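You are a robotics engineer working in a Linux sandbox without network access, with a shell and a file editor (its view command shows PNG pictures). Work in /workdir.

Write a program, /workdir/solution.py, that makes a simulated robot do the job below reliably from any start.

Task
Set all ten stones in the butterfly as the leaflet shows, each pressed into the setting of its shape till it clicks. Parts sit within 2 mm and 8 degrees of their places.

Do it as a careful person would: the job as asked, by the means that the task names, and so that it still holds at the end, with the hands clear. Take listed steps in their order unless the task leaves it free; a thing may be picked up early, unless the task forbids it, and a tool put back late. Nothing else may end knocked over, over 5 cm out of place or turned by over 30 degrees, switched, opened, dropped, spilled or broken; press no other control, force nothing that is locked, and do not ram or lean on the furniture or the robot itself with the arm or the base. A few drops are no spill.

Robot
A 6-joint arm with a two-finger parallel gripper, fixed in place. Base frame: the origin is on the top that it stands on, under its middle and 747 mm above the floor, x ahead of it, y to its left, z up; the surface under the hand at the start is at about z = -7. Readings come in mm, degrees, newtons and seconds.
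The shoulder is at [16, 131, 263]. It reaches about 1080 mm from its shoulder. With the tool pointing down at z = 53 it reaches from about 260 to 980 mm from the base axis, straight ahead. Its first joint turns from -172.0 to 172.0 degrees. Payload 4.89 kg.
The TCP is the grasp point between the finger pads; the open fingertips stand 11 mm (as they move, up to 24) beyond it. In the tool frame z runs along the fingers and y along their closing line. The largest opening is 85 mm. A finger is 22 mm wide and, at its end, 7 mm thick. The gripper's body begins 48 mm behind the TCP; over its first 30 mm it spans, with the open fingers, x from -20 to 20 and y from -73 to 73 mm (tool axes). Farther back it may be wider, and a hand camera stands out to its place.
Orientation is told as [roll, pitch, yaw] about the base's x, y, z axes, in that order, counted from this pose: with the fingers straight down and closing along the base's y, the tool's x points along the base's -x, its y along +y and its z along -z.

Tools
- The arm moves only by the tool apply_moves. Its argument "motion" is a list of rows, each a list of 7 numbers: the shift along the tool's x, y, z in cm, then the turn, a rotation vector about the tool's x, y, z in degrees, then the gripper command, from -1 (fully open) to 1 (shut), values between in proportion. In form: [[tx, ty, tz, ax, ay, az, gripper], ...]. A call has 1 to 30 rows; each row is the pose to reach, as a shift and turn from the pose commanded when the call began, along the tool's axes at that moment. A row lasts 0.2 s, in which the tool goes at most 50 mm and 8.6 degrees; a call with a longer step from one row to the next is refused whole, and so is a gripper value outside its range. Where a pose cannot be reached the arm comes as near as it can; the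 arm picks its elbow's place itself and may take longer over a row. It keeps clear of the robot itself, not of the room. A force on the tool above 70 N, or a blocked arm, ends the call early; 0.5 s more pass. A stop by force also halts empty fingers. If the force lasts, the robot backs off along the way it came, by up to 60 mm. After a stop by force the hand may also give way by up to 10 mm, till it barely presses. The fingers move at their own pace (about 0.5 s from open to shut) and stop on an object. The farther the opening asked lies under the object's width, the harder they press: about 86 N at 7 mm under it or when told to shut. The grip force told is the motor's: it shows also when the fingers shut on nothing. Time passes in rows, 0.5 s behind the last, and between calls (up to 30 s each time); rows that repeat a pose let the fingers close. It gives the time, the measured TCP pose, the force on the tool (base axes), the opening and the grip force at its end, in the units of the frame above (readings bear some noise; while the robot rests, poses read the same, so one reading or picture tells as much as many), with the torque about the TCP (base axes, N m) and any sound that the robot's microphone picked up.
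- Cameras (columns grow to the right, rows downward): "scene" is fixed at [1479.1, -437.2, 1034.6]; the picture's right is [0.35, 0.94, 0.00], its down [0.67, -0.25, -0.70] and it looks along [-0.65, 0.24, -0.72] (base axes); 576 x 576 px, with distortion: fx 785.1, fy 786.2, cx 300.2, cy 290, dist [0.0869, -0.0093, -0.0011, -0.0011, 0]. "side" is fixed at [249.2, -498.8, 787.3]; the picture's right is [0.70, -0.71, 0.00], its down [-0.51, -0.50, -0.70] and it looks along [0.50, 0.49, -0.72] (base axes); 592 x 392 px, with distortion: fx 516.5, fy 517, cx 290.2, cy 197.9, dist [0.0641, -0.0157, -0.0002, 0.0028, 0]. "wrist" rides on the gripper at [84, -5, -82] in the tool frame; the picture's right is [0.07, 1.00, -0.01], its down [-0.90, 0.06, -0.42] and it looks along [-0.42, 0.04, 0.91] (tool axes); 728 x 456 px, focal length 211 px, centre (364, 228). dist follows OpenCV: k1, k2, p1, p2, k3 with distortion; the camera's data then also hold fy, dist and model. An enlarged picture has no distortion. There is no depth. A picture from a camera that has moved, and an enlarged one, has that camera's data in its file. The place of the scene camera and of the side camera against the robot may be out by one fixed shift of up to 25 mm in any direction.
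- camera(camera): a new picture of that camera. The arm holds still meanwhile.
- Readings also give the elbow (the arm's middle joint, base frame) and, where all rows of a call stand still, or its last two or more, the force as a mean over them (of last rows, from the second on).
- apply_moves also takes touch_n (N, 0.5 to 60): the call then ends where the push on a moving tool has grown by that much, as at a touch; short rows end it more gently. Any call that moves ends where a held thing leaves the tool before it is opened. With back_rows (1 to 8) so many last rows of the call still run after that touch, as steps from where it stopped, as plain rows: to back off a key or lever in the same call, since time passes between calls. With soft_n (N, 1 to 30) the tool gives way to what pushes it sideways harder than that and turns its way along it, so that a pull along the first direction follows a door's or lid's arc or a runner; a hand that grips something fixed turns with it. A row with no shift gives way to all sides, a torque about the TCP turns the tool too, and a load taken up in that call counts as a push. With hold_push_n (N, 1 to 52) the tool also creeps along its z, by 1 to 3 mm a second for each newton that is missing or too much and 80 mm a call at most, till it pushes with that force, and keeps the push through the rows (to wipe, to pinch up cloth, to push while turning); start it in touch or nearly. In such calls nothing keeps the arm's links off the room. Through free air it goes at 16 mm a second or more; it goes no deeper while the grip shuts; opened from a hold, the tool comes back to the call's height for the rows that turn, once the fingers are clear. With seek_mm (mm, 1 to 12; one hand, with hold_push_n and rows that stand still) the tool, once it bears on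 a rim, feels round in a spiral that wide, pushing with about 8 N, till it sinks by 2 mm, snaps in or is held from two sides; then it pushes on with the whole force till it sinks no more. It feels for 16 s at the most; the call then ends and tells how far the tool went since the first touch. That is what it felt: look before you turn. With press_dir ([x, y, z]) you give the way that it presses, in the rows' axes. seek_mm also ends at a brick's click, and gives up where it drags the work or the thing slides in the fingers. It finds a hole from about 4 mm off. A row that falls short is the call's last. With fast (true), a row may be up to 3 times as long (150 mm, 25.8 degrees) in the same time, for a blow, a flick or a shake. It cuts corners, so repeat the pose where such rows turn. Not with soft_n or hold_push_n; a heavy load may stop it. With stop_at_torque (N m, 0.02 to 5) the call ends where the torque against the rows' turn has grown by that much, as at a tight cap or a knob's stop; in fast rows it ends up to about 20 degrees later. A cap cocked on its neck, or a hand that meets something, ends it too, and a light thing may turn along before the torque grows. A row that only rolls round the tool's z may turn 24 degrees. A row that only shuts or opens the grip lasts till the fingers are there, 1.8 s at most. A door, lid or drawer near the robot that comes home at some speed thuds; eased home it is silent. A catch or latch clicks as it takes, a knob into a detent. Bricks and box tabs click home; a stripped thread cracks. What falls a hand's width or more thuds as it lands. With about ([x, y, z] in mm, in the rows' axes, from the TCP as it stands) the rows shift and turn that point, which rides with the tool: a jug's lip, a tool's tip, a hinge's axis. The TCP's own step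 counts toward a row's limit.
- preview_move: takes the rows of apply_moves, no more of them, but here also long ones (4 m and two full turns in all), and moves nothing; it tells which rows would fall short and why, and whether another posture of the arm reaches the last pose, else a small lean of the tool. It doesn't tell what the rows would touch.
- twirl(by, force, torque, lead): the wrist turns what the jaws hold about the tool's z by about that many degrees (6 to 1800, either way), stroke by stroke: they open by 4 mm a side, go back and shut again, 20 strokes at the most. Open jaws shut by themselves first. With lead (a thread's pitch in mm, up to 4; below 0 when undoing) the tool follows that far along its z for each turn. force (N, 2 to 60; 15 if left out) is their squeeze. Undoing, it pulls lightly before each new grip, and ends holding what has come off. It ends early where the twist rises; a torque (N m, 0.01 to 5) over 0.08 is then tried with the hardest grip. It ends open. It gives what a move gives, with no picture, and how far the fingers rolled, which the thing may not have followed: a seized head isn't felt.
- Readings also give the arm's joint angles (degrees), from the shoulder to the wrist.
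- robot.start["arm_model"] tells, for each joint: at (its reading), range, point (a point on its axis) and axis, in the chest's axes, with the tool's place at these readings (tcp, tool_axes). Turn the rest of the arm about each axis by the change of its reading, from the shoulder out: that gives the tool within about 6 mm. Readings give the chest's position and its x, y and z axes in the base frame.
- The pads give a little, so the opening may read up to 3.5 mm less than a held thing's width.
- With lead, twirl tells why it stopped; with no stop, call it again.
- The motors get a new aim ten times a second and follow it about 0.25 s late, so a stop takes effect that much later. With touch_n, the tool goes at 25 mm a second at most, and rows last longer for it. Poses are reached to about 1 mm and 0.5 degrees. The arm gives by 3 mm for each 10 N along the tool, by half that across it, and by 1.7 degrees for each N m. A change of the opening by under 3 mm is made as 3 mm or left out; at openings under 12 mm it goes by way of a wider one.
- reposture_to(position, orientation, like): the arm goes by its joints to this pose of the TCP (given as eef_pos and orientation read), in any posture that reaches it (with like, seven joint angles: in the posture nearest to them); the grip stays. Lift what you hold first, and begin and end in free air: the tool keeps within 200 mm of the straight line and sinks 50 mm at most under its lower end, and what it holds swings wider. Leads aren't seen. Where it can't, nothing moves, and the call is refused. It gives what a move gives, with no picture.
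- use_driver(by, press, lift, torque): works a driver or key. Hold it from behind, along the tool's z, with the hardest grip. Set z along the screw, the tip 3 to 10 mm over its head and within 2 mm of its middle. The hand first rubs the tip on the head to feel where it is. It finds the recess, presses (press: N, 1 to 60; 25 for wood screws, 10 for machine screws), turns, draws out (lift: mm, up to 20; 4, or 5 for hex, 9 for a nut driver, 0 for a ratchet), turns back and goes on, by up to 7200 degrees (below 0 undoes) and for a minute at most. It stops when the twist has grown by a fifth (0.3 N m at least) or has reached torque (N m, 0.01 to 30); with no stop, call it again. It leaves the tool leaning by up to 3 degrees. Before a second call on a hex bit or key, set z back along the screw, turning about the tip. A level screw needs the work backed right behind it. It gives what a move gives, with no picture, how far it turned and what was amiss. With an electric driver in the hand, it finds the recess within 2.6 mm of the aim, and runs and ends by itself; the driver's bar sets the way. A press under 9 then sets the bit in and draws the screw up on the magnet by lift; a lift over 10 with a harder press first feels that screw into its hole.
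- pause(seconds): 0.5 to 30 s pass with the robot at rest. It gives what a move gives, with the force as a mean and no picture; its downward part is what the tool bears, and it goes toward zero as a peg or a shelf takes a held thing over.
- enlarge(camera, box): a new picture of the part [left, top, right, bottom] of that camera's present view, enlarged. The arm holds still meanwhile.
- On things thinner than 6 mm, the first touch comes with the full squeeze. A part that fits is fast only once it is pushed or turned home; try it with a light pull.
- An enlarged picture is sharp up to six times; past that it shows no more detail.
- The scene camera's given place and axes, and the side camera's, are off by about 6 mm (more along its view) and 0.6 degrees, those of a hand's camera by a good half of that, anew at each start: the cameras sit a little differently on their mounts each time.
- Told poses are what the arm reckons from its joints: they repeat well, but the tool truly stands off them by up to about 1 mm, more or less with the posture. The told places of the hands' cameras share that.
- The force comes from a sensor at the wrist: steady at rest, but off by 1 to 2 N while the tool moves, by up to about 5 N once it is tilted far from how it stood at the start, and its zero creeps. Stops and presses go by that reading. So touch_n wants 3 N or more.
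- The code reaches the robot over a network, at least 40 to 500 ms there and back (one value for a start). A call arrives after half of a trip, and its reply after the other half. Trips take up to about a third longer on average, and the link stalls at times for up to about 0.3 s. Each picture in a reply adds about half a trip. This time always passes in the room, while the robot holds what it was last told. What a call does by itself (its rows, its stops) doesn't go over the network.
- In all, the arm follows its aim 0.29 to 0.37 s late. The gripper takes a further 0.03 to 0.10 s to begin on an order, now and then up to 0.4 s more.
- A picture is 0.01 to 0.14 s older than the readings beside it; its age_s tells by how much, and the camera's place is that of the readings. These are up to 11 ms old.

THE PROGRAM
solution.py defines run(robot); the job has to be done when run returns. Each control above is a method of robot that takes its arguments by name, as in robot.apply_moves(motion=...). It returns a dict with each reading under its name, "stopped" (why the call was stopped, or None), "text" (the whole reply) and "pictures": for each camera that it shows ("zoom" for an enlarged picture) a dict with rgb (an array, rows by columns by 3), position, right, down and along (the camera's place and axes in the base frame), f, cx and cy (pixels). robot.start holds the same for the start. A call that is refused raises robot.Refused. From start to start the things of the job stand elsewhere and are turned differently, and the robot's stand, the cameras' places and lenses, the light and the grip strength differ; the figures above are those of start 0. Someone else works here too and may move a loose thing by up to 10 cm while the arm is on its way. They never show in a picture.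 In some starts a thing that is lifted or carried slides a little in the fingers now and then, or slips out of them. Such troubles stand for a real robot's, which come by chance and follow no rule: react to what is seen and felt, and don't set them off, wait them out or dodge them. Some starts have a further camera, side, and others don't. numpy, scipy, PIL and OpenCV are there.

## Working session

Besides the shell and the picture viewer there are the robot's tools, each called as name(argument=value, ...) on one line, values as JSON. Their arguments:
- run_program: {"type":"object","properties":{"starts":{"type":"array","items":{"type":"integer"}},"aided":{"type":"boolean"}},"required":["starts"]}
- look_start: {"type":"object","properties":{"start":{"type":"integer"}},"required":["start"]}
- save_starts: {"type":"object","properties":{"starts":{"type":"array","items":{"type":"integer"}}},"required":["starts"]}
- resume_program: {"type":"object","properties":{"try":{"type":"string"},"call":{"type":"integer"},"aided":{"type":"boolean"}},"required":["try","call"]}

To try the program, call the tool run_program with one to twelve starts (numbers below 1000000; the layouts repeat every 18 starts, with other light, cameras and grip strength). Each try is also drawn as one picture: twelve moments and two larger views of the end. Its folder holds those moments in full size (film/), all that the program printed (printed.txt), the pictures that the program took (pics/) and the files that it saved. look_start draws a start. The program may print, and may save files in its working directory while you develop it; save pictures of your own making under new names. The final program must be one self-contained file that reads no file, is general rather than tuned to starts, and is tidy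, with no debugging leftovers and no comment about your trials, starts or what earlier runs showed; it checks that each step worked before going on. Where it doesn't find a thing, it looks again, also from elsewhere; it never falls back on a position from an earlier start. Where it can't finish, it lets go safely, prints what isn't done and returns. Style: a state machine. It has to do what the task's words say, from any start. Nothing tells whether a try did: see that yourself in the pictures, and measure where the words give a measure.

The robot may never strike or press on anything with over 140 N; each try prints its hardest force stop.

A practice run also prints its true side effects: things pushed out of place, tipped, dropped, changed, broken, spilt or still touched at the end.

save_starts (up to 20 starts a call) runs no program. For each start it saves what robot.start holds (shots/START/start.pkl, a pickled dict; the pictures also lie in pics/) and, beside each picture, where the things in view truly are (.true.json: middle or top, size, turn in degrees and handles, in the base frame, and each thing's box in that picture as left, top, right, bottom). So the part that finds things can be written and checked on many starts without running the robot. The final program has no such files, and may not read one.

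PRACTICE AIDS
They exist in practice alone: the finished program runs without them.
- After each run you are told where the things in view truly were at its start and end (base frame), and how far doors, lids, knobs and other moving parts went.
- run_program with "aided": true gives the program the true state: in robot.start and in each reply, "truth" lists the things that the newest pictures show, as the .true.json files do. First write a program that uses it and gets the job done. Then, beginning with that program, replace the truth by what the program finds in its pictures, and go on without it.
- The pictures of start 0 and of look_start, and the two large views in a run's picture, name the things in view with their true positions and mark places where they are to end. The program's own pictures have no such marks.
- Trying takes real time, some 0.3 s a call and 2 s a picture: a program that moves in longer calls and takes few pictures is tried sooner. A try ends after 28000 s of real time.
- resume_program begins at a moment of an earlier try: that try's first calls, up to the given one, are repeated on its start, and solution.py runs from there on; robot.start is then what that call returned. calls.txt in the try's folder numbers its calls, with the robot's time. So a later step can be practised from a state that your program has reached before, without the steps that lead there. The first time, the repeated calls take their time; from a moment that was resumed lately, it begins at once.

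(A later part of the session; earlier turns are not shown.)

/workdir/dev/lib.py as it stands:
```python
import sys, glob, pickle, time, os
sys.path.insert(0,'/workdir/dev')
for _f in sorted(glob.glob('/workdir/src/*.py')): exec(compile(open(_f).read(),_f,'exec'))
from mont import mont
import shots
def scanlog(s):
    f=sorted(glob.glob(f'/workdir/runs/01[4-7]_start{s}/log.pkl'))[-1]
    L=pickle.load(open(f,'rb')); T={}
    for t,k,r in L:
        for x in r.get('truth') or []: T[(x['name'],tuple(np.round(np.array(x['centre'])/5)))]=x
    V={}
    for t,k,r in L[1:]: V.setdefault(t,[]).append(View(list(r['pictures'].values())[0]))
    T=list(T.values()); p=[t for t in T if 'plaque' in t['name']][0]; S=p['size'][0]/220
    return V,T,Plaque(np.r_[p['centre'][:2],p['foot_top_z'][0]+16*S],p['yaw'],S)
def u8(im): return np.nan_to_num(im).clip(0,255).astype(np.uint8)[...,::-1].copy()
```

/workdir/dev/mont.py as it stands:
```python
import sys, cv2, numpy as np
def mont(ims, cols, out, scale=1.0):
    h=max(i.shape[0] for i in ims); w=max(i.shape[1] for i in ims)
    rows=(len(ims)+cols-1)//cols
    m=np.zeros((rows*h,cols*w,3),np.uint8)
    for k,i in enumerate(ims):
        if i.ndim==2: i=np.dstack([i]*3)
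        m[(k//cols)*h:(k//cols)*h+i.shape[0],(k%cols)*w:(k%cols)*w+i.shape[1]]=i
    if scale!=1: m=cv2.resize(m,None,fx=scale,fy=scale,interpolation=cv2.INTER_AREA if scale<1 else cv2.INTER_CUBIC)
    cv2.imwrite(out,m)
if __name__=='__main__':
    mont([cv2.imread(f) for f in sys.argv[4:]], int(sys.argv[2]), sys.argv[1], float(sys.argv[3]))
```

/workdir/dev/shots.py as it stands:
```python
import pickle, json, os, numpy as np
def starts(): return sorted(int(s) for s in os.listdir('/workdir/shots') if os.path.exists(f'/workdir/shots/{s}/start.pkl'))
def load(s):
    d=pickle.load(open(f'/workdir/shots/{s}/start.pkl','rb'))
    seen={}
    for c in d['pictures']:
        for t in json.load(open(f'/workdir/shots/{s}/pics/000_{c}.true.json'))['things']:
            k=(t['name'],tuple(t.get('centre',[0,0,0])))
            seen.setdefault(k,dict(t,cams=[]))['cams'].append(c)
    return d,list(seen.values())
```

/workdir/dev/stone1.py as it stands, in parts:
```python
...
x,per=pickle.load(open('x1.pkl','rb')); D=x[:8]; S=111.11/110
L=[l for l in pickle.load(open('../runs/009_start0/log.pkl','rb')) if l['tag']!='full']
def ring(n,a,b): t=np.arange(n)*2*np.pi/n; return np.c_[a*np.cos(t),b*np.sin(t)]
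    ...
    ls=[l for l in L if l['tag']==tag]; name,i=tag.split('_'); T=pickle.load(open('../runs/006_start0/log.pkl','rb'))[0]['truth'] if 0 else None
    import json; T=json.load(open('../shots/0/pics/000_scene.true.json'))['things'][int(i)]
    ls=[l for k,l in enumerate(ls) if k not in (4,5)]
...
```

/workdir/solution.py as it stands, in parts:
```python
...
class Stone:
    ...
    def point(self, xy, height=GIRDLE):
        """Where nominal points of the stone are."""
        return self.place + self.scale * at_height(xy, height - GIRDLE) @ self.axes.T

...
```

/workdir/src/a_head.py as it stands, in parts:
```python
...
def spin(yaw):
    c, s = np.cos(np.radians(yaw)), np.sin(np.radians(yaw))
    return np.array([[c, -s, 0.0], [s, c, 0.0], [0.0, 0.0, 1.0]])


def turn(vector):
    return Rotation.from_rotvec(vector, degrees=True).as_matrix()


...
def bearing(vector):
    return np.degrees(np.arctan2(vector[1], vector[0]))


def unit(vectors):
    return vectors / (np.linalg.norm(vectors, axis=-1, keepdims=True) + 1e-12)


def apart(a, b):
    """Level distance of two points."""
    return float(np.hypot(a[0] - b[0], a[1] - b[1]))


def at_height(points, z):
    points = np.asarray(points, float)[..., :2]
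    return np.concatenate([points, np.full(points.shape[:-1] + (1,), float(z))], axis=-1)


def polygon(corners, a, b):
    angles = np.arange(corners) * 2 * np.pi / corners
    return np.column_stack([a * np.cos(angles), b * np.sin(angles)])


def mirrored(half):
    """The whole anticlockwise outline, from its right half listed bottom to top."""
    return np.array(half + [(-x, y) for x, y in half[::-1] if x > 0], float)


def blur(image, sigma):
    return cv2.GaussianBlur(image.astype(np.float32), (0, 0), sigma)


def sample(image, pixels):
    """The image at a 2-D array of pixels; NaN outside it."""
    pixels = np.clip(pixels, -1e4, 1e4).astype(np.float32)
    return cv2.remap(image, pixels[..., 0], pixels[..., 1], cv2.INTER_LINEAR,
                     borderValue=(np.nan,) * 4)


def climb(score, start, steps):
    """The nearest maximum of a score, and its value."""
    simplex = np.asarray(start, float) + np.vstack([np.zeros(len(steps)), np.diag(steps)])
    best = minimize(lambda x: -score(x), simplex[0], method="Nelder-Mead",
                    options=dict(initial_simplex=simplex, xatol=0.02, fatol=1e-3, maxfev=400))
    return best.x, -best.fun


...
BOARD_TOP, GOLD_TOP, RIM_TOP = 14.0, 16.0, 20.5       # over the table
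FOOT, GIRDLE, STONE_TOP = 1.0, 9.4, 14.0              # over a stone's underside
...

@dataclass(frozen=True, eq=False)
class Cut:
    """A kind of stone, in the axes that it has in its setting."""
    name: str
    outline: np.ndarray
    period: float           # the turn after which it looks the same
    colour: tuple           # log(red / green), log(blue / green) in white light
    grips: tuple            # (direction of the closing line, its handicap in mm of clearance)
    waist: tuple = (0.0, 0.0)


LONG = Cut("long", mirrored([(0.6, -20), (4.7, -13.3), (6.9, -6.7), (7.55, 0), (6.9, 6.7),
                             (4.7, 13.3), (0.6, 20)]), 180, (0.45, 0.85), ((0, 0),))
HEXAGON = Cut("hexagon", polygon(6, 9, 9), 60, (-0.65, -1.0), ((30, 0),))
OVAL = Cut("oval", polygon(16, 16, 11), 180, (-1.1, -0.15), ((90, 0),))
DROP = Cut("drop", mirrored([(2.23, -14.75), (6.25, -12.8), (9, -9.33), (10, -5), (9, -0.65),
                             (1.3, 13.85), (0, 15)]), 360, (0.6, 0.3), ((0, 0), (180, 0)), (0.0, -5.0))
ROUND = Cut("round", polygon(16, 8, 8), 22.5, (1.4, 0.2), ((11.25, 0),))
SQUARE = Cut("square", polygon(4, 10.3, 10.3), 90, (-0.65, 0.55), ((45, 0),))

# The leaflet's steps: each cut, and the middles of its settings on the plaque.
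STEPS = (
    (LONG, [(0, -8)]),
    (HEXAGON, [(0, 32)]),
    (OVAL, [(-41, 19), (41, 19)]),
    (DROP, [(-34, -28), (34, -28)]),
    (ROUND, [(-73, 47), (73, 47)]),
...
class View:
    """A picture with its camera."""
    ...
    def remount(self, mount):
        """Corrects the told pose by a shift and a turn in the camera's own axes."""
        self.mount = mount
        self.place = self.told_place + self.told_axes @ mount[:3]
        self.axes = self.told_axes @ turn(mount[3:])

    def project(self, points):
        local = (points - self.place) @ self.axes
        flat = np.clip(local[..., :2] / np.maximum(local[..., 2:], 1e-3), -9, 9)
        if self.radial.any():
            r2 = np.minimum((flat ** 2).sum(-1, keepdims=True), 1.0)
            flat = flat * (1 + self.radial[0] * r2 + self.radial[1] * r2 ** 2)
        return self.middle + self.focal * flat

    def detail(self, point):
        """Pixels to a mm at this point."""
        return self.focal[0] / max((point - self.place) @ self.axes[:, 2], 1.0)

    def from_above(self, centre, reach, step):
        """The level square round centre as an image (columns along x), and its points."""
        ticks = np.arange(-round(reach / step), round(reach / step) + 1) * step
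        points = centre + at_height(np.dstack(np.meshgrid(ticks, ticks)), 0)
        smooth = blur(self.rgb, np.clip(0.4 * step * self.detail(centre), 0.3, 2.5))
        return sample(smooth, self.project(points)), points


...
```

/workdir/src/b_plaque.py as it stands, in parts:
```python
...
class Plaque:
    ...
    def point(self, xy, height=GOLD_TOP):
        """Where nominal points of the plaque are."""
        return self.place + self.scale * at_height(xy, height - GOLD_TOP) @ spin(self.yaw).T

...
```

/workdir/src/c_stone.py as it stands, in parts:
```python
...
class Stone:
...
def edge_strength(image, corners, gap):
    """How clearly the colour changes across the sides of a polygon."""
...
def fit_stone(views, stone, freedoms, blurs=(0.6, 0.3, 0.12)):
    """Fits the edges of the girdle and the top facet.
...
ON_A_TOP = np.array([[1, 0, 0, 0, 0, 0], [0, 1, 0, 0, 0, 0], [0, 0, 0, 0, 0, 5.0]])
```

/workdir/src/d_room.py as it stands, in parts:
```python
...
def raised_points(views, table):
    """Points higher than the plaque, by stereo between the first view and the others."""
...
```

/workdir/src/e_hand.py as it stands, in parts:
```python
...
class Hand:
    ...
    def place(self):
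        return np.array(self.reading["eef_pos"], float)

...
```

View /workdir/dev/m1.png

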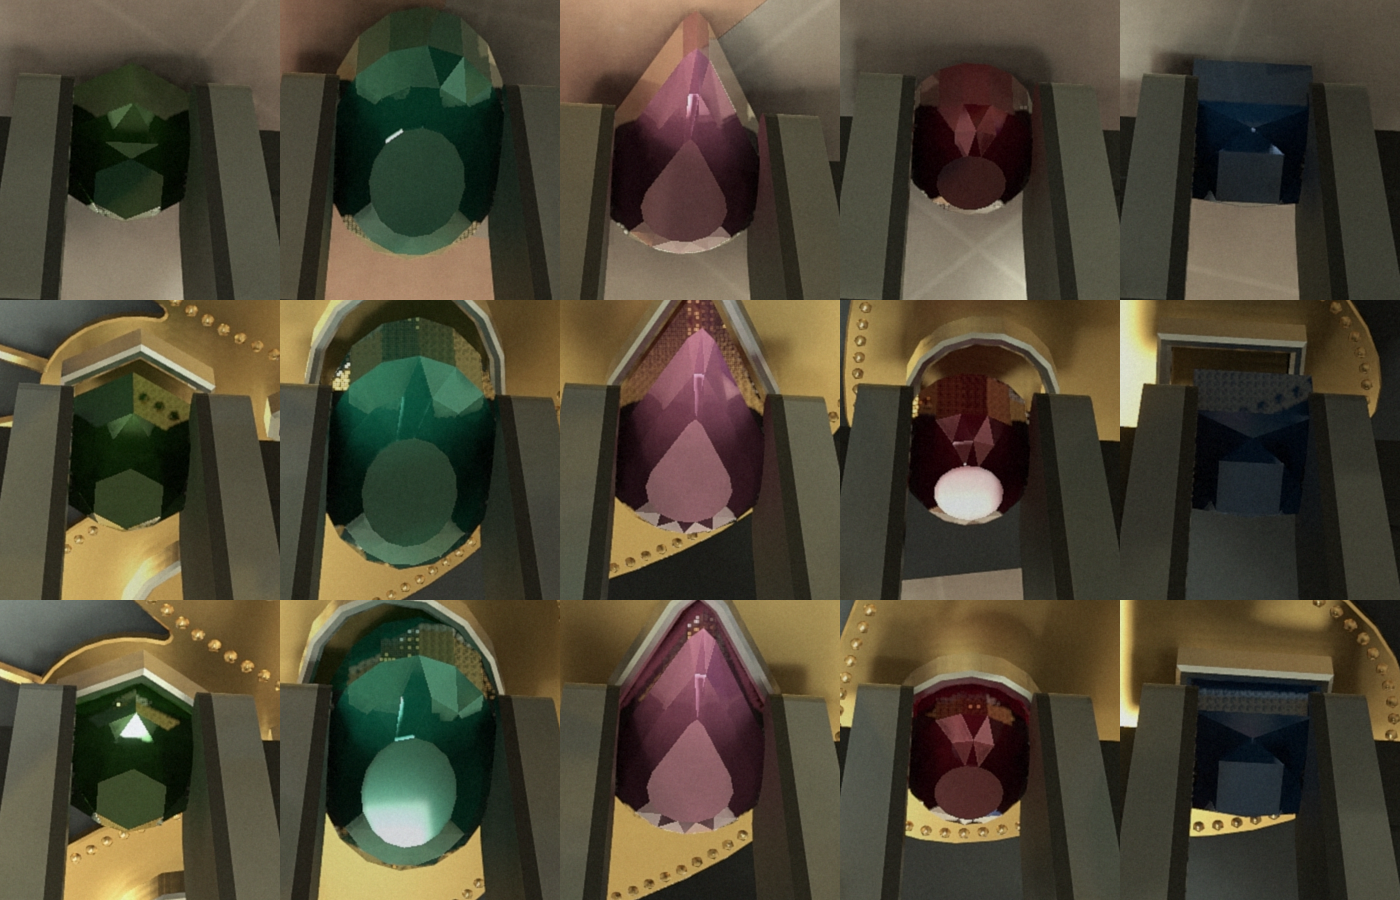

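```bash
cd /workdir/dev; cat > t_facet.py <<'EOF'
from lib import *
import json
L=[l for l in pickle.load(open('../runs/009_start0/log.pkl','rb')) if l['tag']!='full']
S=1.0114; M=np.array([-.83,.8,.55,.06,.09,-.11]); TT=json.load(open('../shots/0/pics/000_scene.true.json'))['things']
C={c.name:c for c,_ in STEPS}; o=[]
for tag in dict.fromkeys(l['tag'] for l in L):
    name,i=tag.split('_'); T=TT[int(i)]; vs=[View(l['pic'],M) for l in L if l['tag']==tag]; vs=[v for k,v in enumerate(vs) if k not in (4,5)]
    st,_=fit_stone(vs,Stone(C[name],np.r_[T['centre'][:2],2.7],spin(T['yaw']),S),np.r_[ON_A_TOP,[[0,0,1,0,0,0]]])
    sts=[fit_stone([v],st,ON_A_TOP,(.15,))[0] for v in vs]; O=st.cut.outline
    x=np.array([5.2,5.2,O.mean(0)[1]/2,14.]); y=np.array([10,10,0,1.])
    for sg in (3,1.5,1):
        ims=[blur(np.log(v.rgb+20),sg) for v in vs]
        f=lambda x:sum(edge_strength(im,v.project(s.point(O*x[:2]/10+[0,x[2]],x[3])),sg) for im,v,s in zip(ims,vs,sts))
        x,q=climb(f,x,[.2]*4); y,q=climb(f,y,[.2]*4)
    print(tag,st.place.round(2),x.round(2),y.round(2))
EOF
timeout 500 python3 t_facet.py
```

```text
hexagon_2 [514.79 -77.63   2.74] [ 4.97  4.95  0.06 14.01] [11.86 10.71 -0.22  4.42]
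oval_4 [564.26  -4.83   3.07] [ 4.99  4.98 -0.03 13.95] [10.51 10.57  0.31  1.34]
long_1 [801.64 129.46   2.62] [ 5.000e+00  4.990e+00 -1.000e-02  1.401e+01] [10.45 10.49 -0.44  2.35]
square_9 [896.31 -18.61   3.1 ] [ 4.95  5.    0.02 13.82] [10.3  10.4  -0.18  1.75]
drop_5 [ 810.83 -174.7     3.04] [ 4.99  4.97 -1.63 14.01] [11.05 10.25  0.33  3.5 ]
round_8 [ 706.01 -203.09    2.89] [ 4.94  4.97  0.02 14.06] [11.48 10.14  0.06  3.77]
```

```bash
cd /workdir && python3 - <<'EOF'
s=open('src/a_head.py').read()
i=s.index('@dataclass(frozen=True, eq=False)\nclass Cut'); j=s.index("# The leaflet's steps")
s=s[:i]+'''@dataclass(frozen=True, eq=False)
class Cut:
    """A kind of stone, in the axes that it has in its setting."""
    name: str
    outline: np.ndarray
    period: float           # the turn after which it looks the same
    tint: tuple             # log(red / green), log(blue / green) in white light
    closing: float          # the direction in which the fingers close on it
    waist: tuple = (0, 0)   # the point that they close on

    @property
    def width(self):
        return np.ptp(self.outline @ spin(self.closing)[:2, 0])


LONG = Cut("long", mirrored([(0.6, -20), (4.7, -13.3), (6.9, -6.7), (7.55, 0), (6.9, 6.7),
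                             (4.7, 13.3), (0.6, 20)]), 180, (0.42, 0.57), 0)
HEXAGON = Cut("hexagon", polygon(6, 9, 9), 60, (-0.47, -0.65), 30)
OVAL = Cut("oval", polygon(16, 16, 11), 180, (-0.85, -0.1), 90)
DROP = Cut("drop", mirrored([(2.23, -14.75), (6.25, -12.8), (9, -9.33), (10, -5), (9, -0.65),
                             (1.3, 13.85), (0, 15)]), 360, (0.53, 0.13), 0, (0, -5))
ROUND = Cut("round", polygon(16, 8, 8), 22.5, (1.0, -0.25), 11.25)
SQUARE = Cut("square", polygon(4, 10.3, 10.3), 90, (-0.33, 0.43), 45)
CUTS = (LONG, HEXAGON, OVAL, DROP, ROUND, SQUARE)

'''+s[j:]
open('src/a_head.py','w').write(s)
EOF
cat > src/c_stone.py <<'EOF'
# ---------------------------------------------------------------- seeing the stones

@dataclass(frozen=True, eq=False)
class Stone:
    cut: Cut
    place: np.ndarray       # the middle of its girdle
    axes: np.ndarray
    scale: float

    @property
    def yaw(self):
        return bearing(self.axes[:, 0])

    @property
    def tilt(self):
        return np.degrees(np.arccos(np.clip(self.axes[2, 2], -1, 1)))

    def point(self, xy, height=GIRDLE):
        """Where nominal points of the stone are."""
        return self.place + self.scale * at_height(xy, height - GIRDLE) @ self.axes.T

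    def rings(self):
        """The corners of its top facet, its girdle and its foot."""
        outline = self.cut.outline
        return np.array([self.point((outline + outline.mean(0)) / 2, STONE_TOP),
                         self.point(outline), self.point(outline, FOOT)])

    def moved(self, change):
        return replace(self, place=self.place + change[:3], axes=turn(change[3:]) @ self.axes)


@dataclass(frozen=True, eq=False)
class Blob:
    """A patch with the colour and about the size of a stone."""
    cut: Cut
    place: np.ndarray
    hull: np.ndarray
    merit: float


def tints(image):
    return np.log((image[..., [0, 2]] + 12) / (image[..., [1]] + 12))


def light_colour(view, plaque):
    """The colour of the light, as the plaque's grey board shows it."""
    spots = [(x, y) for x in (-102, 102) for y in range(-70, 71, 5)]
    grey = np.nanmedian(sample(view.rgb, view.project(plaque.point([spots], BOARD_TOP)))[0], axis=0)
    return grey / grey[1]


def area_and_middle(corners):
    moments = cv2.moments(np.asarray(corners, np.float32))
    return moments["m00"], np.array([moments["m10"], moments["m01"]]) / max(moments["m00"], 1e-9)


def find_blobs(view, centre, reach, step, light, scale, cuts=CUTS):
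    """The blobs in the level square round centre.

    A blob keeps its size as the tolerance for its colour grows; the longer, the more merit.
    """
    image, points = view.from_above(centre, reach, step)
    tint = tints(np.nan_to_num(image / light))
    blobs = []
    for cut in cuts:
        likeness = tint @ unit(np.array(cut.tint)) - 0.7 * np.abs(
            tint @ unit(np.array([-cut.tint[1], cut.tint[0]])))
        nominal = area_and_middle(cut.outline * scale)[0]
        stacks = []
        for level in np.arange(0.8, 0.02, -0.04):
            for contour in cv2.findContours((likeness > level).astype(np.uint8), cv2.RETR_EXTERNAL,
                                            cv2.CHAIN_APPROX_SIMPLE)[0]:
                filled = cv2.contourArea(contour) * step ** 2
                if not 0.4 * nominal < filled < 1.9 * nominal:
                    continue
                corners = cv2.convexHull(contour)[:, 0]
                hull = points[corners[:, 1], corners[:, 0], :2]
                area, middle = area_and_middle(hull)
                length = np.linalg.norm(hull[:, None] - hull, axis=-1).max()
                if filled < 0.75 * area or length > 1.5 * scale * np.ptp(cut.outline):
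                    continue
                stack = next((s for s in stacks if apart(s[-1][0], middle) < 6), [])
                if not stack:
                    stacks.append(stack)
                stack.append((middle, hull, corners))
        for stack in stacks:
            middle, hull, corners = stack[len(stack) * 2 // 3]
            inside = cv2.fillConvexPoly(np.zeros(likeness.shape, np.uint8), corners, 1) > 0
            purest = likeness[inside] >= np.median(likeness[inside])
            colour = np.median(tint[inside][purest], axis=0)
            stray = np.linalg.norm(colour - cut.tint) / np.linalg.norm(cut.tint)
            if len(stack) > 1 and stray < 0.65:
                blobs.append(Blob(cut, np.r_[middle, centre[2]], hull,
                                  min(len(stack), 6) / 6 * (1 - stray)))
    return blobs


def upright_match(blob, scale):
    """The upright stone whose outline covers a blob best, and their overlap."""
    area, middle = area_and_middle(blob.cut.outline * scale)
    hull = (blob.hull - blob.place[:2]).astype(np.float32)
    yaws = np.arange(0, blob.cut.period, 2.0)
    shared = np.array([cv2.intersectConvexConvex(
        hull, ((blob.cut.outline * scale - middle) @ spin(yaw)[:2, :2].T).astype(np.float32))[0]
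        for yaw in yaws])
    axes = spin(yaws[shared.argmax()])
    return (Stone(blob.cut, blob.place - axes @ at_height(middle, 0), axes, scale),
            shared.max() / (area + area_and_middle(hull)[0] - shared.max()))


def edge_contrast(view, image, stone, gap):
    """How clearly the colour changes across those edges of an upright stone that are in view."""
    rings = stone.rings()
    corners = view.project(rings)
    sides = np.roll(corners, -1, axis=1) - corners
    weights = np.linalg.norm(sides, axis=-1) * [[2], [1], [1]]
    outward = np.cross(np.roll(rings[2], -1, axis=0) - rings[2], stone.axes[:, 2])
    weights[2] *= np.clip((unit(outward) * unit(view.place - rings[2])).sum(1) * 4 - 1, 0, 1)
    across = gap * unit(sides[..., ::-1] * [1, -1]).reshape(-1, 1, 2)
    pixels = corners.reshape(-1, 1, 2) + sides.reshape(-1, 1, 2) * np.linspace(0.1, 0.9, 12)[:, None]
    steps = np.nan_to_num(sample(image, pixels + across) - sample(image, pixels - across))
    steps = np.linalg.norm(steps.reshape(-1, 3, 4, 3).mean(2), axis=-1)
    return np.sqrt(steps).mean(1) @ weights.ravel() / (weights.sum() + 1e-9)


def fit_stone(view, guesses, freedoms, blurs=(0.5, 0.25, 0.12)):
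    """The stone that fits the picture's edges best, going on from these guesses, and how
    much its edges stand out from their surroundings.

    Each row of freedoms is a shift and a turn that the stone may make, in any amount.
    """
    for softness in blurs:
        gap = max(softness * view.detail(guesses[0].place), 0.9)
        image = blur(np.log(view.rgb + 20), gap)
        fits = []
        for guess in guesses:
            amounts, contrast = climb(
                lambda x: edge_contrast(view, image, guess.moved(x @ freedoms), gap),
                np.zeros(len(freedoms)), np.full(len(freedoms), softness))
            fits.append((contrast, guess.moved(amounts @ freedoms)))
        fits.sort(key=lambda fit: -fit[0])
        guesses = [stone for _, stone in fits[:3]]
    contrast, stone = fits[0]
    beside = [edge_contrast(view, image, stone.moved(np.r_[shift, 0, 0, 0, 0]), gap)
              for shift in polygon(8, 1.2, 1.2)]
    return stone, contrast / (np.mean(beside) + 1e-9)


ON_A_TOP = np.array([[1, 0, 0, 0, 0, 0], [0, 1, 0, 0, 0, 0], [0, 0, 0, 0, 0, 5.0]])


EOF
sed -i 's/fatol=1e-3/fatol=1e-4/' src/a_head.py
cd dev; cat > t_blob.py <<'EOF'
from lib import *
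D=pickle.load(open('col.pkl','rb')); false=[]; miss=[]
for s in range(18,36):
    V,T,P=scanlog(s); m,p,wb,_=D[s]
    for k in V:
        for v in V[k]: v.remount(m)
    light=light_colour(V['plq'][0],p); ST=[t for t in T if 'stone' in t['name']]; got=[[] for t in ST]; nf=0; t0=time.time()
    for k in range(5):
        v=V['st%d'%k][0]; pts=raised_points(V['st%d'%k],p.table); pts=pts[pts[:,2]>p.table+28]; px=v.project(pts)
        bl=find_blobs(v,at_height(v.place,p.table+9),420,1,light,p.scale)
        for b in bl:
            raised=(np.linalg.norm(px-v.project(b.place),axis=1)<6).sum()
            hit=[i for i,t in enumerate(ST) if apart(t['centre'],b.place)<8 and t['name'].startswith(b.cut.name)]
            if raised>2: 
                if hit: print('  raised stone',s,k,b.cut.name,raised)
                continue
            if hit: got[hit[0]].append((k,b.merit))
            else:
                im=u8(v.from_above(b.place,30,.6)[0]); cv2.putText(im,'%d %s %.1f'%(s,b.cut.name[:3],b.merit),(1,10),0,.4,(255,255,255)); false.append(im); nf+=1
        for t,g in zip(ST,got):
            c=at_height(t['centre'],p.table+9)
            if (np.abs(v.project(c)-v.size/2)<v.size/2-15).all() and k not in [a for a,_ in g]:
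                im=u8(v.from_above(c,30,.6)[0]); cv2.putText(im,'M%d %s'%(s,t['name'][:3]),(1,10),0,.4,(0,255,255)); miss.append(im)
    print(s,nf,' '.join('%s%d:%.1f'%(t['name'][:2],len(g),max([0]+[a for _,a in g])) for t,g in zip(ST,got)),round(time.time()-t0),flush=True)
mont((miss+false)[:140],14,'m1.png')
EOF
timeout 550 python3 t_blob.py
```

```text
18 10 lo5:0.8 he1:0.6 ov4:0.8 ov3:0.9 dr5:0.9 dr1:0.8 ro1:0.6 ro4:0.6 sq5:0.9 sq4:0.9 7
19 4 lo4:1.0 he4:1.0 ov4:1.0 ov4:0.9 dr5:1.0 dr3:1.0 ro1:0.9 ro4:0.9 sq5:1.0 sq5:0.9 7
20 6 lo1:0.9 he4:0.8 ov5:0.8 ov4:0.9 dr4:0.8 dr3:0.8 ro5:0.9 ro4:0.8 sq5:1.0 sq5:1.0 7
21 12 lo1:0.9 he4:0.9 ov4:0.9 ov1:0.9 dr4:0.8 dr1:0.7 ro4:0.7 ro2:0.7 sq5:1.0 sq4:0.9 6
22 8 lo1:0.9 he4:1.0 ov5:1.0 ov5:0.9 dr4:0.9 dr4:0.9 ro1:0.8 ro1:0.8 sq1:0.9 sq4:0.9 6
23 10 lo5:0.9 he1:0.6 ov4:0.9 ov3:0.9 dr2:0.9 dr5:1.0 ro4:0.9 ro1:0.9 sq1:0.7 sq4:0.9 6
24 11 lo1:0.8 he4:1.0 ov1:0.7 ov1:0.9 dr4:0.9 dr4:0.9 ro5:0.7 ro4:0.7 sq4:1.0 sq1:1.0 7
25 3 lo4:0.9 he5:0.9 ov3:0.9 ov4:0.9 dr1:0.9 dr5:0.9 ro4:0.9 ro1:0.9 sq5:0.9 sq1:0.9 7
26 14 lo4:1.0 he4:1.0 ov4:0.8 ov4:1.0 dr5:0.9 dr3:1.0 ro4:0.9 ro4:1.0 sq4:0.9 sq5:0.8 7
27 13 lo4:1.0 he4:0.9 ov5:0.9 ov4:1.0 dr3:0.9 dr5:0.8 ro1:0.8 ro5:0.8 sq4:0.7 sq1:0.8 6
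28 6 lo5:1.0 he4:0.9 ov1:0.8 ov4:0.8 dr5:0.8 dr2:0.8 ro4:0.6 ro1:0.7 sq1:0.7 sq4:0.8 6
29 6 lo5:1.0 he5:0.9 ov4:0.8 ov4:0.8 dr4:0.9 dr5:0.9 ro4:0.6 ro5:0.6 sq5:0.6 sq1:0.6 6
30 8 lo4:1.0 he3:1.0 ov3:1.0 ov3:1.0 dr3:0.9 dr4:0.9 ro4:0.7 ro1:0.7 sq1:0.9 sq4:1.0 6
31 8 lo5:0.9 he4:0.9 ov5:0.9 ov4:0.8 dr1:1.0 dr5:0.9 ro2:0.9 ro4:1.0 sq5:0.9 sq1:0.7 6
32 5 lo4:0.9 he5:0.8 ov4:0.9 ov1:0.7 dr1:0.8 dr4:0.8 ro1:0.6 ro1:0.6 sq3:0.7 sq1:0.9 6
33 6 lo4:1.0 he4:1.0 ov1:0.8 ov1:1.0 dr1:1.0 dr5:1.0 ro4:1.0 ro5:0.9 sq4:0.9 sq4:1.0 6
34 9 lo4:0.9 he3:0.9 ov2:0.9 ov1:0.9 dr3:0.8 dr4:0.9 ro1:0.6 ro4:0.6 sq5:0.9 sq4:0.8 6
35 11 lo4:1.0 he5:1.0 ov1:0.9 ov5:0.9 dr5:1.0 dr4:0.9 ro4:1.0 ro1:0.8 sq4:0.9 sq5:0.9 6
```

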